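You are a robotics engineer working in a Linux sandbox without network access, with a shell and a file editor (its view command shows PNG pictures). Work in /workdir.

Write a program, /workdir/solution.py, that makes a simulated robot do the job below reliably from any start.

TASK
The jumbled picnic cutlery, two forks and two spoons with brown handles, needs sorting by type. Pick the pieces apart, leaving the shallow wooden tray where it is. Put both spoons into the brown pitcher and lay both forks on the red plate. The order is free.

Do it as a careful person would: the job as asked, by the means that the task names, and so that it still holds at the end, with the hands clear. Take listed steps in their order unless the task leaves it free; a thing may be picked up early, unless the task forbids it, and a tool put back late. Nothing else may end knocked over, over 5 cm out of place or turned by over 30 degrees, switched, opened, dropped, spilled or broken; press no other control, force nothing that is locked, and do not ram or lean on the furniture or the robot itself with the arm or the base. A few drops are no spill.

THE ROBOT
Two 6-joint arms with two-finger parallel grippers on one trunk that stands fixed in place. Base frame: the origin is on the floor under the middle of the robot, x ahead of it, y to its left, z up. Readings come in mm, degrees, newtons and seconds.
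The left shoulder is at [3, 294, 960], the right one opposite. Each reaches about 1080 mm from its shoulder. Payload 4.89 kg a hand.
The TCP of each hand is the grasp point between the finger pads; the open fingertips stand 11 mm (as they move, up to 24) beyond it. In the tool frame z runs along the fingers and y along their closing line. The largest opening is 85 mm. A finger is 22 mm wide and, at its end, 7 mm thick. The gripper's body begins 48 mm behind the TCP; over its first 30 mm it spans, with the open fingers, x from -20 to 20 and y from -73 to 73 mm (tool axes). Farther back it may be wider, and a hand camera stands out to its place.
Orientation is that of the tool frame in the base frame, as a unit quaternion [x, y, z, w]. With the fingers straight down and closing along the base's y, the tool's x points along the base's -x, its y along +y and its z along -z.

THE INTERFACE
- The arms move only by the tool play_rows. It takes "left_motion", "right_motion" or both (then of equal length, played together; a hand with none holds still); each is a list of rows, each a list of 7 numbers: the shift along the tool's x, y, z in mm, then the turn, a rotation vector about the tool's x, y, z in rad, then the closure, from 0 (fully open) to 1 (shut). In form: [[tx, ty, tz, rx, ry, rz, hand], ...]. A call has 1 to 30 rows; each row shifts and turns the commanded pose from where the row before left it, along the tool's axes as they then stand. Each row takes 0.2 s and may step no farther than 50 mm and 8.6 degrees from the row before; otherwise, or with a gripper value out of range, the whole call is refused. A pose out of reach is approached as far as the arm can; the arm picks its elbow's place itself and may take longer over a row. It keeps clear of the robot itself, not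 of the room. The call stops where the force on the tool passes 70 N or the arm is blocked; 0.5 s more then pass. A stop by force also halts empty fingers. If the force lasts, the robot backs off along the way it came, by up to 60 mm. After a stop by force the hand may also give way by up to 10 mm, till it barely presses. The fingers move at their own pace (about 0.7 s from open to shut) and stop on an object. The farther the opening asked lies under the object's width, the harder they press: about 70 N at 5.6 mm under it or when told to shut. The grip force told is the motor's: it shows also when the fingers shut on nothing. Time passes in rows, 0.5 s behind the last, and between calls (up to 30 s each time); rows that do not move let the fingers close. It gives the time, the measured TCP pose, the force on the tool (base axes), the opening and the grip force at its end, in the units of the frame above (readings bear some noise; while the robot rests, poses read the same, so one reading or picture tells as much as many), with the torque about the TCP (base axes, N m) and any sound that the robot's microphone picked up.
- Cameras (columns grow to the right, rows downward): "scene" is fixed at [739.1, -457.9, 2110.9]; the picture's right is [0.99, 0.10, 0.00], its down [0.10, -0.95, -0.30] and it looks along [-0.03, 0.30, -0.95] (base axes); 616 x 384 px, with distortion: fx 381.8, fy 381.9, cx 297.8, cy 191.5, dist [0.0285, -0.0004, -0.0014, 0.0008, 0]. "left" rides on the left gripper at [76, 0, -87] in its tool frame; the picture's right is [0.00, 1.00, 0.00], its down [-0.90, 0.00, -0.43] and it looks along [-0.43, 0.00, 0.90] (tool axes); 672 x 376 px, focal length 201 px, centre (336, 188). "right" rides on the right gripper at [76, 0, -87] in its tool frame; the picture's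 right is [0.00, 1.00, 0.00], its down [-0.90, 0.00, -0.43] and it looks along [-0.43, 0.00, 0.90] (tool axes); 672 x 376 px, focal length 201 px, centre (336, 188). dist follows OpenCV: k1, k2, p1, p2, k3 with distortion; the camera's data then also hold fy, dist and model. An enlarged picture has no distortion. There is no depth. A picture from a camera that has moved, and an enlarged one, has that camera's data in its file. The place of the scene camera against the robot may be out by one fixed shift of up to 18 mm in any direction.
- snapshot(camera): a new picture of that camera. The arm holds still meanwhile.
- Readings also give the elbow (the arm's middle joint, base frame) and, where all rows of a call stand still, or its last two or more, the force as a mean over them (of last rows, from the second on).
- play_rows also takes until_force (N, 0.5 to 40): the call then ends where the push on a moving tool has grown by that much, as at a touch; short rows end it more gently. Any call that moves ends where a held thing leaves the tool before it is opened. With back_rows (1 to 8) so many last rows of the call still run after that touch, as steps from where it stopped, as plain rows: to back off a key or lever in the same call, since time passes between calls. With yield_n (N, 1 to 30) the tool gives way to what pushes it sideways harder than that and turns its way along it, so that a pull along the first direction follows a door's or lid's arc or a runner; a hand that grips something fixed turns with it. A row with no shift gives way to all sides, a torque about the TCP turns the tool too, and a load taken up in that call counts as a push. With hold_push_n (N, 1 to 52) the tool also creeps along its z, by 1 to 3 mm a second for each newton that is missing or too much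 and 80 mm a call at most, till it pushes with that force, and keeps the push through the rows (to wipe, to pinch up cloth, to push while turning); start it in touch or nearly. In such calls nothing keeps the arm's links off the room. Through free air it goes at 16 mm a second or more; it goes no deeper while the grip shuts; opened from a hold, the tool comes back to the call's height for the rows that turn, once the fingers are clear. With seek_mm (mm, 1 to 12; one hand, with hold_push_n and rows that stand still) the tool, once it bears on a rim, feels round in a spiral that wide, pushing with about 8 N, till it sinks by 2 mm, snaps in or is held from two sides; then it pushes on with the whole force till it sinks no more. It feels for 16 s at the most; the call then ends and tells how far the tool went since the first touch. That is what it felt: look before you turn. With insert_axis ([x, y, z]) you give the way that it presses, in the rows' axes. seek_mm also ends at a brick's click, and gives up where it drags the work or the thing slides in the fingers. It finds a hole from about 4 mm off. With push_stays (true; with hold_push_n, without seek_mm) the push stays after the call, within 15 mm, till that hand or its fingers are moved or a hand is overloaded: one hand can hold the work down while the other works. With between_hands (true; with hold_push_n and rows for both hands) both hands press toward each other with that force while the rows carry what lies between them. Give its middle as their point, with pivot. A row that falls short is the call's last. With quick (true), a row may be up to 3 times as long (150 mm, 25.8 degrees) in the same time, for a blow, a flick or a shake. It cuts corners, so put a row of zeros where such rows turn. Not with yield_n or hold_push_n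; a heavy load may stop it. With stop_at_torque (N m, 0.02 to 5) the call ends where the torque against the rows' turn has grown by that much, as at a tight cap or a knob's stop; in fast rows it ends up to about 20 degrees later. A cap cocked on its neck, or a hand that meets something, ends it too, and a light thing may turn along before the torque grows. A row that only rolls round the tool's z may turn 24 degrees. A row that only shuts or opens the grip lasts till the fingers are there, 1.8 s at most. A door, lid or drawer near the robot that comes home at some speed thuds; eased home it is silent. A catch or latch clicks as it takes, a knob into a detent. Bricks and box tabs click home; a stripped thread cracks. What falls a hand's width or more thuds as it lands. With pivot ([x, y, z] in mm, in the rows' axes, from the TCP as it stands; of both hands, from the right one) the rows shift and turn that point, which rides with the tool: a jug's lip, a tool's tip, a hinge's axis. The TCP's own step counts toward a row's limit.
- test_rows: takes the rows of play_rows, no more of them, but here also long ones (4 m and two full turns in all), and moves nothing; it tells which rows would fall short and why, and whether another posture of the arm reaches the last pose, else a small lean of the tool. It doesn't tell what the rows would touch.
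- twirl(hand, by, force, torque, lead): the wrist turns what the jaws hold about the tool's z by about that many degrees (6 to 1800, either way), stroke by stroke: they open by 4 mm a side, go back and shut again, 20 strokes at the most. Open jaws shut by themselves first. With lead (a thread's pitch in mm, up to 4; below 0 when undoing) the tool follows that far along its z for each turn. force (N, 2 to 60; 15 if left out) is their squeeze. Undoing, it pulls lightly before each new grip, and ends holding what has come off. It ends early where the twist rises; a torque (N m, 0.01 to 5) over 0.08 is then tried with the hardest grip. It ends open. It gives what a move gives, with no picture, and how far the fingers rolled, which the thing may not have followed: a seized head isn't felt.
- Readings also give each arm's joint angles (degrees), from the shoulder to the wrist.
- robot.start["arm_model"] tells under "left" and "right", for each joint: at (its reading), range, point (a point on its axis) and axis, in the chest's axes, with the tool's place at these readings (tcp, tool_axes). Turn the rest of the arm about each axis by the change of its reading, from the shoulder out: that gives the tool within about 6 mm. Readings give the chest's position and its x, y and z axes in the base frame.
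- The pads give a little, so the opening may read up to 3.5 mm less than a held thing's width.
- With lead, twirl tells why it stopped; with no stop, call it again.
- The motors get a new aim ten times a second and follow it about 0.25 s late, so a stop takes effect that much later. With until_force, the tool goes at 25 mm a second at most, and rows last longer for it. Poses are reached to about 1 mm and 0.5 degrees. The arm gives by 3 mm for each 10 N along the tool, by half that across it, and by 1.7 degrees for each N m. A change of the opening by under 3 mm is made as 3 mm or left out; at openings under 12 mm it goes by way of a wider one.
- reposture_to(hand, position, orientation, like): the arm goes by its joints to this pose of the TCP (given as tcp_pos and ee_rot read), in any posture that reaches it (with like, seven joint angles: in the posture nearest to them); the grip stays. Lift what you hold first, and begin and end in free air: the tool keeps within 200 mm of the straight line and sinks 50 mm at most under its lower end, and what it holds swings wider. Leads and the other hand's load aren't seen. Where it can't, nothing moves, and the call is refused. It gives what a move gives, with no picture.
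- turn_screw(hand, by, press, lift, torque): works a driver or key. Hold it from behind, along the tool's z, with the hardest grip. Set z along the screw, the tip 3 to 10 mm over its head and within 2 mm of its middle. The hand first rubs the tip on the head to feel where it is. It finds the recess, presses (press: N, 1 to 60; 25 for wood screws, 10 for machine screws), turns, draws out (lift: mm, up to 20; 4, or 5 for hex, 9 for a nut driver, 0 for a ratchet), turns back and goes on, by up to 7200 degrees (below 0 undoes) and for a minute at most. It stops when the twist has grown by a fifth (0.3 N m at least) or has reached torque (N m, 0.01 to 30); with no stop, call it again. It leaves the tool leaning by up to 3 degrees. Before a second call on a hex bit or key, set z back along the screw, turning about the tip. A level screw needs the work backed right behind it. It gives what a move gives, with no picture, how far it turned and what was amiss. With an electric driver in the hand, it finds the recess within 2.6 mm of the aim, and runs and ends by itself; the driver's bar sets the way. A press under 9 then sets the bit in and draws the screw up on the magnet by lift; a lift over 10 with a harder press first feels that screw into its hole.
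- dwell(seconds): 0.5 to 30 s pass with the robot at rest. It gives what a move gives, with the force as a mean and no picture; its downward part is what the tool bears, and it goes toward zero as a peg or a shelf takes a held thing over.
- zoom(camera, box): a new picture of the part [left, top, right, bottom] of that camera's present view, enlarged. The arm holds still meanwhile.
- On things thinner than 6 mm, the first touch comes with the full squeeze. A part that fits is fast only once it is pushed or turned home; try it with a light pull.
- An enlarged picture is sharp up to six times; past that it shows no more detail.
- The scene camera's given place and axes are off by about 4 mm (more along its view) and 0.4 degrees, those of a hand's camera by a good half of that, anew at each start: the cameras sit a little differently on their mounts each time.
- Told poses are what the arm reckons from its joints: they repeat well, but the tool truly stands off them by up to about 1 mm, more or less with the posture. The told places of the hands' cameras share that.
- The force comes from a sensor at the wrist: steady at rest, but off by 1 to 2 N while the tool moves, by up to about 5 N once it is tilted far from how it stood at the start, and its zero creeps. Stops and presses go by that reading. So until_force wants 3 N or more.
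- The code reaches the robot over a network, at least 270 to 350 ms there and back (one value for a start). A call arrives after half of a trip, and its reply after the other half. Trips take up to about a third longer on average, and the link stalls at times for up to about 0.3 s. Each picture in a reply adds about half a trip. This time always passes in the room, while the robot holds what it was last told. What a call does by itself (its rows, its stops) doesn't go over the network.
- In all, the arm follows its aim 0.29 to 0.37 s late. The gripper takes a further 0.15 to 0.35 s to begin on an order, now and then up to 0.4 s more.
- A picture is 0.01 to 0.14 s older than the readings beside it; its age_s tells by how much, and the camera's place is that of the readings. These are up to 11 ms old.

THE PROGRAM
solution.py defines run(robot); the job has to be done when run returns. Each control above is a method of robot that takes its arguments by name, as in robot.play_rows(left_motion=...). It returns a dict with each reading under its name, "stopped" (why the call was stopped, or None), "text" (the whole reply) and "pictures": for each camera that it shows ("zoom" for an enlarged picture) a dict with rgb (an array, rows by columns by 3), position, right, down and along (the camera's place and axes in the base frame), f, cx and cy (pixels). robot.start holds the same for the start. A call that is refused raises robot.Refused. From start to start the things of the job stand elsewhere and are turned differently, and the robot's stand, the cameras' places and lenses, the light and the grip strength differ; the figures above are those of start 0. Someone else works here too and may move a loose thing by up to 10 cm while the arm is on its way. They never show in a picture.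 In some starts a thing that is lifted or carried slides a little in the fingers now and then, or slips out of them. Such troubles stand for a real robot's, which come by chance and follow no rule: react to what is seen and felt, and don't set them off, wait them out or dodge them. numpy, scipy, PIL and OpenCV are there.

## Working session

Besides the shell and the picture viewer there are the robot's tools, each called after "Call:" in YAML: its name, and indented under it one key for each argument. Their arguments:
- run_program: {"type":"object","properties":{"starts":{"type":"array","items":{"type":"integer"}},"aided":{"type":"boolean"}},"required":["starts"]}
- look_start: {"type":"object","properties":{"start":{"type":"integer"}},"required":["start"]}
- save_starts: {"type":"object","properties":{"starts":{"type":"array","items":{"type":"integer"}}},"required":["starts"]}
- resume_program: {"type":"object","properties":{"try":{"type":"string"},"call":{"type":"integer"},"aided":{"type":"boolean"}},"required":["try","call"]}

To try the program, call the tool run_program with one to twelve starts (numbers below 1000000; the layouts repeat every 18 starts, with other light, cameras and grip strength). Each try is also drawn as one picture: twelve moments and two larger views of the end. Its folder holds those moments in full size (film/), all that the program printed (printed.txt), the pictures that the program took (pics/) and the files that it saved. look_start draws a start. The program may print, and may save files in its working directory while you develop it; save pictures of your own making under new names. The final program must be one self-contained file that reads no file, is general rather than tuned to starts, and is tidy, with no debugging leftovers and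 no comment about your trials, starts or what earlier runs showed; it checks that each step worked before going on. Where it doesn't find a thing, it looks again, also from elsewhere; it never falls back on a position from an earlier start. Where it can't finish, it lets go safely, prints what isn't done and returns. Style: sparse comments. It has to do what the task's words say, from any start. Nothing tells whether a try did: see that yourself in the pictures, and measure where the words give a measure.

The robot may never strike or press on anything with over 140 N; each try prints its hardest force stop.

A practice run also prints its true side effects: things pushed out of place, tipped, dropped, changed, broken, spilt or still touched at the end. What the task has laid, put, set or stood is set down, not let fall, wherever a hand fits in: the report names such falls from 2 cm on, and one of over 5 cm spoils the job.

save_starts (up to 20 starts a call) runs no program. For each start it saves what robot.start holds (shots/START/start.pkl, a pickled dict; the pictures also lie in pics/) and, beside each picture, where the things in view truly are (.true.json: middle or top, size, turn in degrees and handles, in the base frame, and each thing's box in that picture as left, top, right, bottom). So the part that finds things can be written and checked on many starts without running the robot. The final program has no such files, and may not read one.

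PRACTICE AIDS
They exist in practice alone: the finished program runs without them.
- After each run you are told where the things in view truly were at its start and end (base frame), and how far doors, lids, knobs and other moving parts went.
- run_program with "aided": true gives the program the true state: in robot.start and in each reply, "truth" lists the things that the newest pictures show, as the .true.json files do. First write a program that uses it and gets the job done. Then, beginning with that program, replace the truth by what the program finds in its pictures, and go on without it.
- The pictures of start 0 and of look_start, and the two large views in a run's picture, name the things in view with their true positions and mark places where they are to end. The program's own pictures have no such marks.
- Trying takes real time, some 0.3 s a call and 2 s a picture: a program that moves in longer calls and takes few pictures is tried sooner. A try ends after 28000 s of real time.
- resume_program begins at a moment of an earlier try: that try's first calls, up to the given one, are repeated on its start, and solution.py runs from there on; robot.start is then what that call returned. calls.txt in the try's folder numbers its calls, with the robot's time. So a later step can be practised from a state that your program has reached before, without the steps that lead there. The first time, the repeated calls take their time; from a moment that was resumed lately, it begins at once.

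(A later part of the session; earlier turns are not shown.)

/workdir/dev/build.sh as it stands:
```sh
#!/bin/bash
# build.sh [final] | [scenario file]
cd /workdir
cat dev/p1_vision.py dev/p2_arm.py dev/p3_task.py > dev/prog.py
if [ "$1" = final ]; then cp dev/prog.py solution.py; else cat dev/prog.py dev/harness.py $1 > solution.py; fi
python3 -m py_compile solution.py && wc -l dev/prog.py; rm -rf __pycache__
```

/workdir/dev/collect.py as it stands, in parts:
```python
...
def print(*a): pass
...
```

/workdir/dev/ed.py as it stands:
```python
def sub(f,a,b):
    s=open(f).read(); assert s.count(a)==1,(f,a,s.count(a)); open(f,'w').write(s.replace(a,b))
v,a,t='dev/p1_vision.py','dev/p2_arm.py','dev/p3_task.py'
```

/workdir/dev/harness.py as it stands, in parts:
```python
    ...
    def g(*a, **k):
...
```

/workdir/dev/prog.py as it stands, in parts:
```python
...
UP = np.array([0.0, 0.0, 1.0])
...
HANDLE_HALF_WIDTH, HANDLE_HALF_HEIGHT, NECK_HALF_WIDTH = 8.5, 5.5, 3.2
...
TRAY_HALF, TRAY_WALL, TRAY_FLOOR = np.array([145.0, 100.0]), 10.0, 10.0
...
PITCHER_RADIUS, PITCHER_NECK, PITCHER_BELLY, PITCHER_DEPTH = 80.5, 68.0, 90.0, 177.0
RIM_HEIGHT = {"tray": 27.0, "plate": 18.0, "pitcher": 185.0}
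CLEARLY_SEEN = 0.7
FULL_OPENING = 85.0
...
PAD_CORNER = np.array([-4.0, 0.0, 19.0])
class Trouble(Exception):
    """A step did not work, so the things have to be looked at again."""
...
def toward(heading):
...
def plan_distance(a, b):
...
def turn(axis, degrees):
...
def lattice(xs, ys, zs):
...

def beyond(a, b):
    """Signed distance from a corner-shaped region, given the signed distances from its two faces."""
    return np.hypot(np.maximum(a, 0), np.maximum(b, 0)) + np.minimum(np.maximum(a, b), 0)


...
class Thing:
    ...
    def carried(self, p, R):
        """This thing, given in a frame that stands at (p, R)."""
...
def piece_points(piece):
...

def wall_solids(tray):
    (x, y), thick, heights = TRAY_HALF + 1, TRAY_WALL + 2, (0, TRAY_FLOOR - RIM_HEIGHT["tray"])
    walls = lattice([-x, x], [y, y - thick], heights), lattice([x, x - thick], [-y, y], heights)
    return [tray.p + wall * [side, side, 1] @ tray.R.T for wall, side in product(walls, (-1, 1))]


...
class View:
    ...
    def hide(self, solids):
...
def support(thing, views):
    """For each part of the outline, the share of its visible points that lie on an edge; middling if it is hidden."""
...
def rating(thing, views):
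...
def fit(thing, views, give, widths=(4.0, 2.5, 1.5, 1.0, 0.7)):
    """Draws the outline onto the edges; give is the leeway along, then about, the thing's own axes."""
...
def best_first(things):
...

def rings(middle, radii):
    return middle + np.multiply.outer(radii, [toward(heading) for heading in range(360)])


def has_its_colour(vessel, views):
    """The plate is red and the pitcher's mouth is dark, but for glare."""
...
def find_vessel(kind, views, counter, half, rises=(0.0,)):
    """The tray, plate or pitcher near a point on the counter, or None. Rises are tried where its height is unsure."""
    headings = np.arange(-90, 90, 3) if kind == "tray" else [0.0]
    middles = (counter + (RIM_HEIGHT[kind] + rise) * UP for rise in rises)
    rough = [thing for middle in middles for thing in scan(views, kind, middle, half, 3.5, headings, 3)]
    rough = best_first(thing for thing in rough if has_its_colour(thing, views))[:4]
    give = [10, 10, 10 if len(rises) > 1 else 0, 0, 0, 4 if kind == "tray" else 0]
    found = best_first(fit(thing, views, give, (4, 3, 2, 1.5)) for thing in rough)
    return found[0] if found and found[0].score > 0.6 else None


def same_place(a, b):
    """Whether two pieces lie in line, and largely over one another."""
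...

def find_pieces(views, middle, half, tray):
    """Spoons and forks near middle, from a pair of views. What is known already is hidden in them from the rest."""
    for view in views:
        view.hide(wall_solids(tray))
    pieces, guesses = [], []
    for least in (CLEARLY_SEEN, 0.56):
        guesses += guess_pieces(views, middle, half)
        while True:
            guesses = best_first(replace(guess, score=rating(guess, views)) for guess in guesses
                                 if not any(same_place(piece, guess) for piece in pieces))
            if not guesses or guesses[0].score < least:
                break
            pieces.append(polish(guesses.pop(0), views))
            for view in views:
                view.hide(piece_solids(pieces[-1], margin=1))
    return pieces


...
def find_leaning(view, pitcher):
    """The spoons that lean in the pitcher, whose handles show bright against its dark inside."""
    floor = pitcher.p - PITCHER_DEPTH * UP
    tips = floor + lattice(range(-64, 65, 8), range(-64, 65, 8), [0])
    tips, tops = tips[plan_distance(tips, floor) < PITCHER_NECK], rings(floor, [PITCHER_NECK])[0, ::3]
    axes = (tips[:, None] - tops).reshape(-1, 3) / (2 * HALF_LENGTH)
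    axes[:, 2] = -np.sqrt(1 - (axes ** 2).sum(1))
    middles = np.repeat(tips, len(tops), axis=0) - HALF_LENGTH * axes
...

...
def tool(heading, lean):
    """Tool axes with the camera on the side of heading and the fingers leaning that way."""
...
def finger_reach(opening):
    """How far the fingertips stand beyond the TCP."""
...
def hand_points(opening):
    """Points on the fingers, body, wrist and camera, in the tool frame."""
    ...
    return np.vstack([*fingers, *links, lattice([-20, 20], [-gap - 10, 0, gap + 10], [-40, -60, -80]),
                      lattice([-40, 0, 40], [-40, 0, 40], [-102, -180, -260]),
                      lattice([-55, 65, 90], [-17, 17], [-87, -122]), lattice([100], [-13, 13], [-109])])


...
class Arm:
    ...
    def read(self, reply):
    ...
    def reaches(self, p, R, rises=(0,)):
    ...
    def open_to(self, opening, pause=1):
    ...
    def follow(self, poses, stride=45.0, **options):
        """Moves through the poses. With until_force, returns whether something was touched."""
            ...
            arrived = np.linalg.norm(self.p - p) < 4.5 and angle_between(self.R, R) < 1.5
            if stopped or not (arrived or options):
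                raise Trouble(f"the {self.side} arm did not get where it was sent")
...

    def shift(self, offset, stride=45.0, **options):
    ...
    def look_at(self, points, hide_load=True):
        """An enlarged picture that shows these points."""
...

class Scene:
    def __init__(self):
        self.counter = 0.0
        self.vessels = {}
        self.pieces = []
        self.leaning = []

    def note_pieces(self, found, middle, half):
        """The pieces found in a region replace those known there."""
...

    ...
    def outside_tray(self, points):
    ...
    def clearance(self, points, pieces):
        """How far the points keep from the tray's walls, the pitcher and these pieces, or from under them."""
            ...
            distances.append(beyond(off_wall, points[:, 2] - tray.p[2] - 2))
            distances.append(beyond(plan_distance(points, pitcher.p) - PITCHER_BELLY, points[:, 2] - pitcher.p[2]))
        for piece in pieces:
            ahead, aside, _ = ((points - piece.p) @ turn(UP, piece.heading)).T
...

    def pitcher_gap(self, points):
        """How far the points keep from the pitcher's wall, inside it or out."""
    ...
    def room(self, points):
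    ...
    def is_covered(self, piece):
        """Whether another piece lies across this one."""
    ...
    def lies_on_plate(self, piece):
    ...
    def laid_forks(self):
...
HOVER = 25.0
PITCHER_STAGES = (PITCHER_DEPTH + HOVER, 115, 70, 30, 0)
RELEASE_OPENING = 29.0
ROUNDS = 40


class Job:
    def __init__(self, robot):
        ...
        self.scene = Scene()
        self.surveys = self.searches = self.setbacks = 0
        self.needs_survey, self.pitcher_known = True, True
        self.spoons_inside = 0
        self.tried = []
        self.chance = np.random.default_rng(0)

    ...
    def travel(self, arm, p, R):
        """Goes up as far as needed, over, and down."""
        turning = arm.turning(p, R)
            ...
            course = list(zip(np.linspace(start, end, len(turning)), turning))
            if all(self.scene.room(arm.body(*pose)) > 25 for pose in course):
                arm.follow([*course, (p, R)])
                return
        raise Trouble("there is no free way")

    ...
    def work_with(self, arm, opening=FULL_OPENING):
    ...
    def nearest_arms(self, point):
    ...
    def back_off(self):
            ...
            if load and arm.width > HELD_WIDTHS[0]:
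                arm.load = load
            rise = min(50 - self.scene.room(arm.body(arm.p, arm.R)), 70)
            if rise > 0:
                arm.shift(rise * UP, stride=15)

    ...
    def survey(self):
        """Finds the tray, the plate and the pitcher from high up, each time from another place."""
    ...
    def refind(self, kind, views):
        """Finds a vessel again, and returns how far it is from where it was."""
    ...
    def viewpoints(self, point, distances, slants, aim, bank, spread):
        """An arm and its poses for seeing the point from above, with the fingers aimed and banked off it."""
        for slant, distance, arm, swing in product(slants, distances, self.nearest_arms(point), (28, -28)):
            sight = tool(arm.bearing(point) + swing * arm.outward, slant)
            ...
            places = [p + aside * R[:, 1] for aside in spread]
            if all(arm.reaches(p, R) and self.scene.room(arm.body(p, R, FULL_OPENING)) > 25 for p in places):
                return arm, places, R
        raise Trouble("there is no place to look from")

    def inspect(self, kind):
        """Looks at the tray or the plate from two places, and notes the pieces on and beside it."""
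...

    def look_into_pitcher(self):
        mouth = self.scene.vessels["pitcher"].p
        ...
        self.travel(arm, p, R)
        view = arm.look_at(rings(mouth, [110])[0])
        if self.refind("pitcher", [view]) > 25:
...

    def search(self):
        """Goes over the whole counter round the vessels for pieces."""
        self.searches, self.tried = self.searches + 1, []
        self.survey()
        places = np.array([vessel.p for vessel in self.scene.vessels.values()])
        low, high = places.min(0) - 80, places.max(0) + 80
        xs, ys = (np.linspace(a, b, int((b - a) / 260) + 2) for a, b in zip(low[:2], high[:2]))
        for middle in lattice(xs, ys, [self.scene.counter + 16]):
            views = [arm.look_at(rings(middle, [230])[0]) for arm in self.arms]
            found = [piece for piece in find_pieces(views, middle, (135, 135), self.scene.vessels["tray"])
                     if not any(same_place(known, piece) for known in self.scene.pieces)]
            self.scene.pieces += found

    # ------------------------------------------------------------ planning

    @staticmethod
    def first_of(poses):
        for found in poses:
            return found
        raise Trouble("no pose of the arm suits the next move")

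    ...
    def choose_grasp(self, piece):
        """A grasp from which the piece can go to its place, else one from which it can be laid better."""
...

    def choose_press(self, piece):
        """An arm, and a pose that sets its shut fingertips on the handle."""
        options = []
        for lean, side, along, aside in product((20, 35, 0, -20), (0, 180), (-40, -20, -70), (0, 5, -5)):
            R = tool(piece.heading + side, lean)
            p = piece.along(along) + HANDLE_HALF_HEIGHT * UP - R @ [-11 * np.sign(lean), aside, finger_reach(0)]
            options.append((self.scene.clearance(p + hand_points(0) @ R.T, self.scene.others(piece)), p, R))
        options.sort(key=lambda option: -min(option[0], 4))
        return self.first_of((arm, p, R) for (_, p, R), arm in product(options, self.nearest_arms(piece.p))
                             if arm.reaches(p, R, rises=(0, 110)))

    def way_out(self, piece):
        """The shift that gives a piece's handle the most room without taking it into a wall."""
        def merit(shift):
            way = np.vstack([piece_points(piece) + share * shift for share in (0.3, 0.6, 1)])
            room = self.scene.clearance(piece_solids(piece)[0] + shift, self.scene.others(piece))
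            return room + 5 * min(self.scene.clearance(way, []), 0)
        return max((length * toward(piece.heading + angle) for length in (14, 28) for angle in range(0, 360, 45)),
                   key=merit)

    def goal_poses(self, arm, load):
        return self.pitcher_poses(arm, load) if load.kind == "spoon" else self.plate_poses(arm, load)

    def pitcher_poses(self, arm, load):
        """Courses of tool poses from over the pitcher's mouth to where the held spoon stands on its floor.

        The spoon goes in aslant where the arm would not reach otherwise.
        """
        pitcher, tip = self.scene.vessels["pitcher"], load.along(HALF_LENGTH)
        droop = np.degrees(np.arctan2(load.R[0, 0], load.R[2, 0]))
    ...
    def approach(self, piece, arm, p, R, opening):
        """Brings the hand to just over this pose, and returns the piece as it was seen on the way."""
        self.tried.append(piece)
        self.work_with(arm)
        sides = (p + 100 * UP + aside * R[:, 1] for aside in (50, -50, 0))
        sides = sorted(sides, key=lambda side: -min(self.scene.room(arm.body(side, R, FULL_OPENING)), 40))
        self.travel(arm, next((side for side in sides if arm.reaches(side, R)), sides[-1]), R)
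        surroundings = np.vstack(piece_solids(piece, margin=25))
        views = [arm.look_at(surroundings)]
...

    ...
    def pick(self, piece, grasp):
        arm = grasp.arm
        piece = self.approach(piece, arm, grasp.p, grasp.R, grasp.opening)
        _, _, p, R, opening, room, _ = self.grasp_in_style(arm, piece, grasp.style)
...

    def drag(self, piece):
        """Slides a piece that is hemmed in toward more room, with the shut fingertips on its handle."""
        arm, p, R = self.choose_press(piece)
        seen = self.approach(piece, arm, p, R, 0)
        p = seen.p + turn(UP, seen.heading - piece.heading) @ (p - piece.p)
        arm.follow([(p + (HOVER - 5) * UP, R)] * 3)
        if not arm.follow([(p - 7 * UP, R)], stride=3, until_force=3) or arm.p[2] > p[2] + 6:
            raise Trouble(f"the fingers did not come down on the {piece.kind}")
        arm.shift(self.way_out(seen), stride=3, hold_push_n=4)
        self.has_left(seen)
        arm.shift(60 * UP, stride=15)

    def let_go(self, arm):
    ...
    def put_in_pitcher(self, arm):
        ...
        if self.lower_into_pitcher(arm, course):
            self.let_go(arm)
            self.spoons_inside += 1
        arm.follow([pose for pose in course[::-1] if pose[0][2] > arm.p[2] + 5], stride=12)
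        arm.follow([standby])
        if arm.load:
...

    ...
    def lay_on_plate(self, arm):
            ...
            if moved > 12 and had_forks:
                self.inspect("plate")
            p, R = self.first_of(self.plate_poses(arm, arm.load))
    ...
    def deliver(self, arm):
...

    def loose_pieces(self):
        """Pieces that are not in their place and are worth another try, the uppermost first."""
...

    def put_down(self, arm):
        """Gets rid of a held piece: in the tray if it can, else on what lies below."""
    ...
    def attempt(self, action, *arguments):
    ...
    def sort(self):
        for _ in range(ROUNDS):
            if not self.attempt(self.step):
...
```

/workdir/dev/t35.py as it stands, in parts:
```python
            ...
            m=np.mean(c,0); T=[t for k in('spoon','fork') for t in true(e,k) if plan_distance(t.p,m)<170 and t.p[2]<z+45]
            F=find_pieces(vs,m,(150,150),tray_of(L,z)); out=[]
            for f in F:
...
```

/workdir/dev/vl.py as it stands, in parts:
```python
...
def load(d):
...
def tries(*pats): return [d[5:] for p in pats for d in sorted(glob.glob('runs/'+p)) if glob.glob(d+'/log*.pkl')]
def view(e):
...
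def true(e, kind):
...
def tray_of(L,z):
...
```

```bash
cd /workdir && cat > /tmp/e4.py <<'EOF'
exec(open('dev/ed.py').read())
import re
sub(a,'lattice([-40, 0, 40], [-40, 0, 40], [-102, -180, -260]),','lattice([-40, 0, 40], [-40, 0, 40], range(-102, -300, -26)),')
sub(v,'''def wall_solids(tray):
    (x, y), thick, heights = TRAY_HALF + 1, TRAY_WALL + 2, (0, TRAY_FLOOR - RIM_HEIGHT["tray"])
    walls = lattice([-x, x], [y, y - thick], heights), lattice([x, x - thick], [-y, y], heights)
    return [tray.p + wall * [side, side, 1] @ tray.R.T for wall, side in product(walls, (-1, 1))]
''','''def vessel_solids(tray, pitcher):
    (x, y), thick, heights = TRAY_HALF + 1, TRAY_WALL + 2, (0, TRAY_FLOOR - RIM_HEIGHT["tray"])
    walls = lattice([-x, x], [y, y - thick], heights), lattice([x, x - thick], [-y, y], heights)
    body = np.vstack([rings(pitcher.p - depth * UP, PITCHER_RADIUS) for depth in (0, PITCHER_DEPTH - 20)])
    return [body, *(tray.p + wall * [side, side, 1] @ tray.R.T for wall, side in product(walls, (-1, 1)))]
''')
sub(v,'''def rings(middle, radii):
    return middle + np.multiply.outer(radii, [toward(heading) for heading in range(360)])


''','')
sub(v,'''def beyond(a, b):''','''def rings(middle, radii):
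    return middle + np.multiply.outer(radii, [toward(heading) for heading in range(360)])


def beyond(a, b):''')
sub(v,'rings(floor, [PITCHER_NECK])[0, ::3]','rings(floor, PITCHER_NECK)[::3]')
sub(v,'def find_pieces(views, middle, half, tray):','def find_pieces(views, middle, half, vessels):')
sub(v,'view.hide(wall_solids(tray))','view.hide(vessel_solids(vessels["tray"], vessels["pitcher"]))')
sub(v,'''    return found[0] if found and found[0].score > 0.6 else None
''','''    if found and kind == "tray":
        # The inner edge of a wall is easily taken for the outer one.
        shifts = lattice([-TRAY_WALL, 0, TRAY_WALL], [-TRAY_WALL, 0, TRAY_WALL], [0]) @ found[0].R.T
        found = best_first(fit(replace(found[0], p=found[0].p + shift), views, give, (2, 1.5)) for shift in shifts)
    return found[0] if found and found[0].score > 0.6 else None
''')

sub(t,'''            distances.append(beyond(plan_distance(points, pitcher.p) - PITCHER_BELLY, points[:, 2] - pitcher.p[2]))
''','''            distances.append(beyond(plan_distance(points, pitcher.p) - PITCHER_BELLY - 12, points[:, 2] - pitcher.p[2]))
''')
sub(t,'''        """Goes up as far as needed, over, and down."""''','''        """Goes up as far as needed, over, and down; slowly and feeling its way where there is little room."""''')
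sub(t,'''            if all(self.scene.room(arm.body(*pose)) > 25 for pose in course):
                arm.follow([*course, (p, R)])
                return
''','''            *rooms, last = (self.scene.room(arm.body(*pose)) for pose in (*course, (p, R)))
            if min(rooms) > np.clip(min(rooms[0], rooms[-1]) - 2, 0, HOVER):
                caution = {"until_force": 8} if min(*rooms, last) < HOVER else {}
                if arm.follow([*course, (p, R)], **caution):
                    raise Trouble(f"the {arm.side} hand met something on its way")
                return
''')
sub(a,'if stopped or not (arrived or options):','if stopped or not (arrived or "hold_push_n" in options):')
sub(t,'''                arm.load = load
            rise''','''                arm.load = load
            elif load:
                self.last_seen = load.carried(arm.p, arm.R).p
            rise''')
sub(t,'''            if all(arm.reaches(p, R) and self.scene.room(arm.body(p, R, FULL_OPENING)) > 25 for p in places):
                return arm, places, R
''','''            if self.scene.pitcher_gap(np.linspace(point, point - distance * sight[:, 2], 20)) > 0 and all(
                    arm.reaches(p, R) and self.scene.room(arm.body(p, R, FULL_OPENING)) > HOVER for p in places):
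                return arm, places, R
''')
sub(t,'self.nearest_arms(point), (28, -28)):','self.nearest_arms(point), (28, -28, 60)):')
s=open(t).read()
i,j=s.index('    def inspect(self, kind):'),s.index('    def look_into_pitcher(self):')
s=s[:i]+'''    def inspect(self, place):
        """Looks at a place from two sides, and notes the tray or plate there and the pieces round it."""
        middle, half = np.r_[place[:2], self.scene.counter + 20], (150, 150)
        arm, places, R = self.viewpoints(middle, (330, 400), (20, 30, 5, 40), 12, 0, (-50, 50))
        self.work_with(arm)
        views = []
        for p in places:
            self.travel(arm, p, R)
            views.append(arm.look_at(rings(middle, 185)))
        for vessel in (self.scene.tray, self.scene.plate):
            if plan_distance(vessel.p, middle) < 30 and self.refind(vessel.kind, views) > 40:
                raise Trouble(f"the {vessel.kind} has been moved")
        self.scene.note_pieces(find_pieces(views, middle, half, self.scene.vessels), middle, half)

'''+s[j:]
i,j=s.index('    def search(self):'),s.index('    # ------------------------------------------------------------ planning')
s=s[:i]+'''    def search(self):
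        """Looks over the counter round the vessels, then more closely wherever a piece seems to lie."""
        self.searches, self.tried = self.searches + 1, []
        self.survey()
        places = np.array([vessel.p for vessel in self.scene.vessels.values()])
        low, high = places.min(0) - 80, places.max(0) + 80
        xs, ys = (np.linspace(a, b, int((b - a) / 260) + 2) for a, b in zip(low[:2], high[:2]))
        guesses, inspected = [], [self.scene.plate.p]
        for middle in lattice(xs, ys, [self.scene.counter + 12]):
            views = [arm.look_at(rings(middle, 230)) for arm in self.arms]
            guesses += find_pieces(views, middle, (135, 135), self.scene.vessels)
        for guess in best_first(guesses):
            if plan_distance(guess.p, np.array(inspected)).min() > 70:
                inspected.append(guess.p)
                self.attempt(self.inspect, guess.p)
                if any(piece.score > CLEARLY_SEEN for piece in self.loose_pieces()):
                    return

'''+s[j:]
i,j=s.index('    def choose_press(self, piece):'),s.index('    def goal_poses(self, arm, load):')
s=s[:i]+'''    def choose_press(self, piece):
        """An arm, and a pose that sets its shut fingertips on the handle."""
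        options, hand, others = [], hand_points(0), self.scene.others(piece)
        for side, lean, along, aside in product((0, 45, -45, 90, -90, 135, -135, 180), (20, 35, 0, -20, -32),
                                                (-40, -20, -70), (0, 5, -5)):
            R = tool(piece.heading + side, lean)
            spot = piece.along(along) + aside * toward(piece.heading + 90) + HANDLE_HALF_HEIGHT * UP
            p = spot - R @ [-11 * np.sign(lean), 0, finger_reach(0)]
            over = p + HOVER * UP + hand_points(NARROW_OPENING) @ R.T
            options.append((self.scene.clearance(np.vstack([p + hand @ R.T, over]), others), p, R))
        options.sort(key=lambda option: -min(option[0], 3))
        return self.first_of((arm, p, R) for (room, p, R), arm in product(options, self.nearest_arms(piece.p))
                             if room > -2 and arm.reaches(p, R, rises=(0, 110)))

    def way_out(self, piece, arm):
        """The shift of a pressed piece that leaves the most room to grip it, without taking it into something."""
        others, moving = self.scene.others(piece), np.vstack([piece_points(piece), arm.body(arm.p, arm.R)])
        grips = np.vstack([piece.along(-45) + (hand_points(NARROW_OPENING) - PAD_CORNER) @ tool(heading, 20).T
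                           for heading in (piece.heading, piece.heading + 180)])

        def merit(shift):
            way = np.vstack([moving + share * shift for share in np.linspace(0.1, 1, 10)])
            rubbing = 6 * min(self.scene.clearance(way, []), 0) + 3 * min(self.scene.clearance(way, others), 0)
            return min(self.scene.clearance(grips + shift, others), 15) + rubbing - 0.03 * np.linalg.norm(shift)

        shifts = (length * toward(piece.heading + angle) for length in (14, 28, 55, 90) for angle in range(0, 360, 30))
        return self.first_of(shift for shift in sorted(shifts, key=merit)[::-1] if arm.reaches(arm.p + shift, arm.R))

'''+s[j:]
i,j=s.index('    def loose_pieces(self):'),s.index('    def put_down(self, arm):')
s=s[:i]+'''    def is_in_place(self, piece):
        """Whether it is a fork that was set down on the plate; one that fell there is laid anew."""
        places = (place.carried(self.scene.plate.p, np.eye(3)) for place in self.places_on_plate)
        return piece in self.scene.laid_forks() and any(same_place(place, piece) for place in places)

    def loose_pieces(self):
        """Of the pieces that are out of place and worth another try, those that lie freest and show best."""
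        lacking, ranks = self.lacking(), {}
        for piece in self.scene.pieces:
            reasons = int(piece.score > CLEARLY_SEEN) + int(lacking[piece.kind] > 0)
            if self.tries(piece) < (0, 2, 8)[reasons] and not self.is_in_place(piece):
                ranks[piece] = self.scene.is_covered(piece), piece.score < CLEARLY_SEEN
        best = [piece for piece, rank in ranks.items() if rank == min(ranks.values())]
        return sorted(best, key=lambda piece: (piece.kind == "fork", -piece.score))

    def misses_a_piece(self):
        return max(self.lacking().values()) > 0 and not self.loose_pieces()

    def look_for_work(self):
        place, self.last_seen = self.last_seen, None
        self.inspect(self.scene.tray.p)
        if place is not None and self.scene.outside_tray(place[None])[0] > 0:
            self.inspect(place)
        if self.misses_a_piece():
            self.look_into_pitcher()
            self.inspect(self.scene.plate.p)
        while self.misses_a_piece() and self.searches < MOST_SEARCHES:
            self.search()

    def step(self):
        """Does the next thing, and returns whether there may be more to do."""
        if self.needs_survey:
            self.survey()
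        if not self.pitcher_known:
            self.look_into_pitcher()
        for arm in self.arms:
            if arm.load:
                self.deliver(arm)
                return True
        self.look_for_work()
        loose = self.loose_pieces()
        for piece in loose:
            grasp = self.choose_grasp(piece)
            if grasp:
                self.pick(piece, grasp)
                return True
        if loose and self.drags < MOST_DRAGS and not self.scene.lies_on_plate(loose[0]):
            self.drag(loose[0])
        else:
            self.tried += loose
        return bool(loose)

'''+s[j:]
s=re.sub(r'(self\.scene|self)\.vessels\["(tray|plate|pitcher)"\](?!, self.scene.counter =)',r'\1.\2',s)
s=s.replace('RELEASE_OPENING','NARROW_OPENING').replace('self.inspect("plate")','self.inspect(self.scene.plate.p)').replace('rings(mouth, [110])[0]','rings(mouth, 110)')
open(t,'w').write(s)
sub(t,'''class Scene:
''','''class Scene:
    tray = property(lambda self: self.vessels["tray"])
    plate = property(lambda self: self.vessels["plate"])
    pitcher = property(lambda self: self.vessels["pitcher"])

''')
sub(t,'ROUNDS = 40\n','MOST_STEPS, MOST_SEARCHES, MOST_DRAGS = 45, 4, 8\n')
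sub(t,'range(ROUNDS)','range(MOST_STEPS)')
sub(t,'self.surveys = self.searches = self.setbacks = 0','self.surveys = self.searches = self.drags = self.setbacks = 0')
sub(t,'''        self.tried = []
        self.chance''','''        self.tried, self.places_on_plate = [], []
        self.last_seen = None
        self.chance''')
sub(t,'''        self.tried.append(piece)
        self.work_with(arm)
''','''        self.last_seen = piece.p
        self.work_with(arm)
''')
sub(t,'''        arm = grasp.arm
        piece = self.approach''','''        self.tried.append(piece)
        arm = grasp.arm
        piece = self.approach''')
sub(t,'''        arm, p, R = self.choose_press(piece)
        seen = self.approach(piece, arm, p, R, 0)
        p = seen.p + turn(UP, seen.heading - piece.heading) @ (p - piece.p)
''','''        self.tried.append(piece)
        arm, p, R = self.choose_press(piece)
        seen = self.approach(piece, arm, p, R, NARROW_OPENING)
        p = p + seen.along(-40) - piece.along(-40)
        arm.open_to(0)
''')
sub(t,'''        arm.shift(self.way_out(seen), stride=3, hold_push_n=4)
''','''        self.drags += 1
        arm.shift(self.way_out(seen, arm), stride=3, hold_push_n=4)
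''')
sub(t,'''                self.let_go(arm)
                arm.shift(60 * UP, stride=15)
                return
''','''                self.places_on_plate.append(arm.load.carried(arm.p - self.scene.plate.p, arm.R))
                self.let_go(arm)
                arm.shift(60 * UP, stride=15)
                return
''')
for f in ('dev/t35.py','dev/t36.py'):
    s=open(f).read().replace("tray_of(L,z))","dict(tray=tray_of(L,z),pitcher=true(L[0],'pitcher')[0]))"); open(f,'w').write(s)
EOF
python3 /tmp/e4.py && dev/build.sh && python3 dev/t14.py | cut -c1-170 | head -3
cat > dev/t38.py <<'EOF'
exec(open('dev/vl.py').read())
# tray fits, and ratings of pieces that have been moved
for d in tries(*sys.argv[1:]):
    L=load(d); F=true(L[3],'fork'); m=np.mean([t.p for t in F],0); z=m[2]-15.5; out=[]
    i=0
    while i<min(len(L)-1,60):
        if L[i]['tag']==L[i+1]['tag'] and L[i]['tag'] in('inspect','survey'):
            T=find_vessel('tray',[view(L[i]),view(L[i+1])],np.r_[m[:2],z],(125,125)); 
            if T and T.score>0.7: out.append('%d,%d/%.2f'%(*np.rint(T.p-m)[:2],T.score))
            i+=1
        elif L[i]['tag']==L[i+1]['tag']=='pick':
            A,B=true(L[i],'fork'),true(L[i+1],'fork')
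            for f in A:
                if plan_distance(f.p,L[i+1]['p'])<45 and all(np.linalg.norm(f.p-g.p)>10 for g in B):
                    vs=[view(L[i]),view(L[i+1])]; s=fit(f,vs,[8,8,8,10,6,6]); out.append('MOVED %.2f %.2f %s'%(s.score,rating(s,vs[1:]),support(s,vs[1:])))
            i+=1
        i+=1
    print(d,*out)
EOF
python3 dev/t38.py '012*' '010*'
```

```text
1314 dev/prog.py
0 [ 822. -101.  920.] trl32 trr32 plr32 pil27 | s l L45 s-75 z-9.7 o30 r3.5  | s l L45 s-68 z-7.2 o26 r3.5  | f r L25 s-28 z-4.5 o30 r28.4  | f r L25 s-28 z-4.5 o30 r28.4
1 [824.  74. 927.] trl32 trr32 pll32 pil27 | s l L45 s-75 z-9.7 o30 r3.5  | s l L45 s-68 z-7.2 o26 r3.5  | f r L25 s-28 z-4.5 o30 r28.4  | f r L25 s-28 z-4.5 o30 r28.4  0
2 [747. -20. 917.] trl32 trr32 plr32 pil27 | s l L45 s-68 z-7.2 o30 r4.2  | s l L45 s-68 z-7.2 o26 r3.6  | f r L25 s-28 z-4.5 o30 r28.3  | f r L25 s-28 z-4.5 o30 r28.3  0
012_start0 1,-1/0.76 0,-1/0.86 0,-2/0.89 0,-2/0.89 0,-1/0.85 0,-1/0.86
012_start1 1,1/0.81 2,1/0.94 3,2/0.94 2,1/0.94 1,-3/0.92 1,-3/0.92
012_start10 1,1/0.86 0,-1/0.87 1,-1/0.87 1,-1/0.87 MOVED 0.55 0.09 [0.26 0.11 0.09 0.05] 0,-1/0.91 0,-1/0.91 1,-1/0.92
012_start12 0,-3/0.80 1,0/0.92 2,0/0.89 2,0/0.89 1,0/0.93 1,0/0.93
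012_start15 2,0/0.79 0,0/0.92 0,1/0.92 0,1/0.92 0,0/0.88 0,0/0.88
012_start2 2,0/0.77 -1,1/0.89 2,-2/0.87 1,-2/0.87 -1,1/0.90 -1,1/0.89
012_start3 0,-1/0.80 0,-2/0.90 0,-2/0.88 0,-2/0.89 0,-1/0.88 0,-1/0.88
012_start5 0,-2/0.86 1,0/0.89 1,-1/0.87 1,-1/0.89 MOVED 0.56 0.13 [0.52 0.07 0.29 0.03] 1,0/0.92 1,0/0.91 1,0/0.92
012_start6 1,0/0.83 3,0/0.89 0,0/0.81 1,0/0.81 3,0/0.88 3,0/0.87
012_start7 0,-1/0.82 2,0/0.90 2,0/0.89 2,0/0.89 0,0/0.83 0,0/0.84
012_start8 -1,-2/0.75 0,0/0.89 0,0/0.89 0,0/0.88 1,0/0.86 1,0/0.86
012_start9 0,-3/0.82 1,1/0.90 1,1/0.90 1,1/0.89 1,1/0.86 1,1/0.85
010_start11 -1,-1/0.82 2,0/0.88 1,0/0.88 1,0/0.84 1,0/0.88 1,0/0.84
010_start13 1,-1/0.83 0,1/0.88 0,1/0.87 0,1/0.86 1,1/0.89 1,1/0.89
010_start14 1,1/0.79 1,0/0.81 1,0/0.79 1,0/0.79 MOVED 0.65 0.23 [0.89 0.66 0.28 0.  ] 1,1/0.90 1,1/0.91 1,1/0.91
010_start16 -1,-1/0.77 1,1/0.83 1,1/0.83 0,-1/0.86 1,1/0.83 0,-1/0.85
010_start17 1,1/0.85 0,0/0.82 0,0/0.84 -1,-1/0.83 0,0/0.85 -1,-1/0.83
010_start4 0,1/0.78 2,-1/0.84 2,-1/0.85 0,-3/0.91 2,-1/0.85 0,-3/0.91
```

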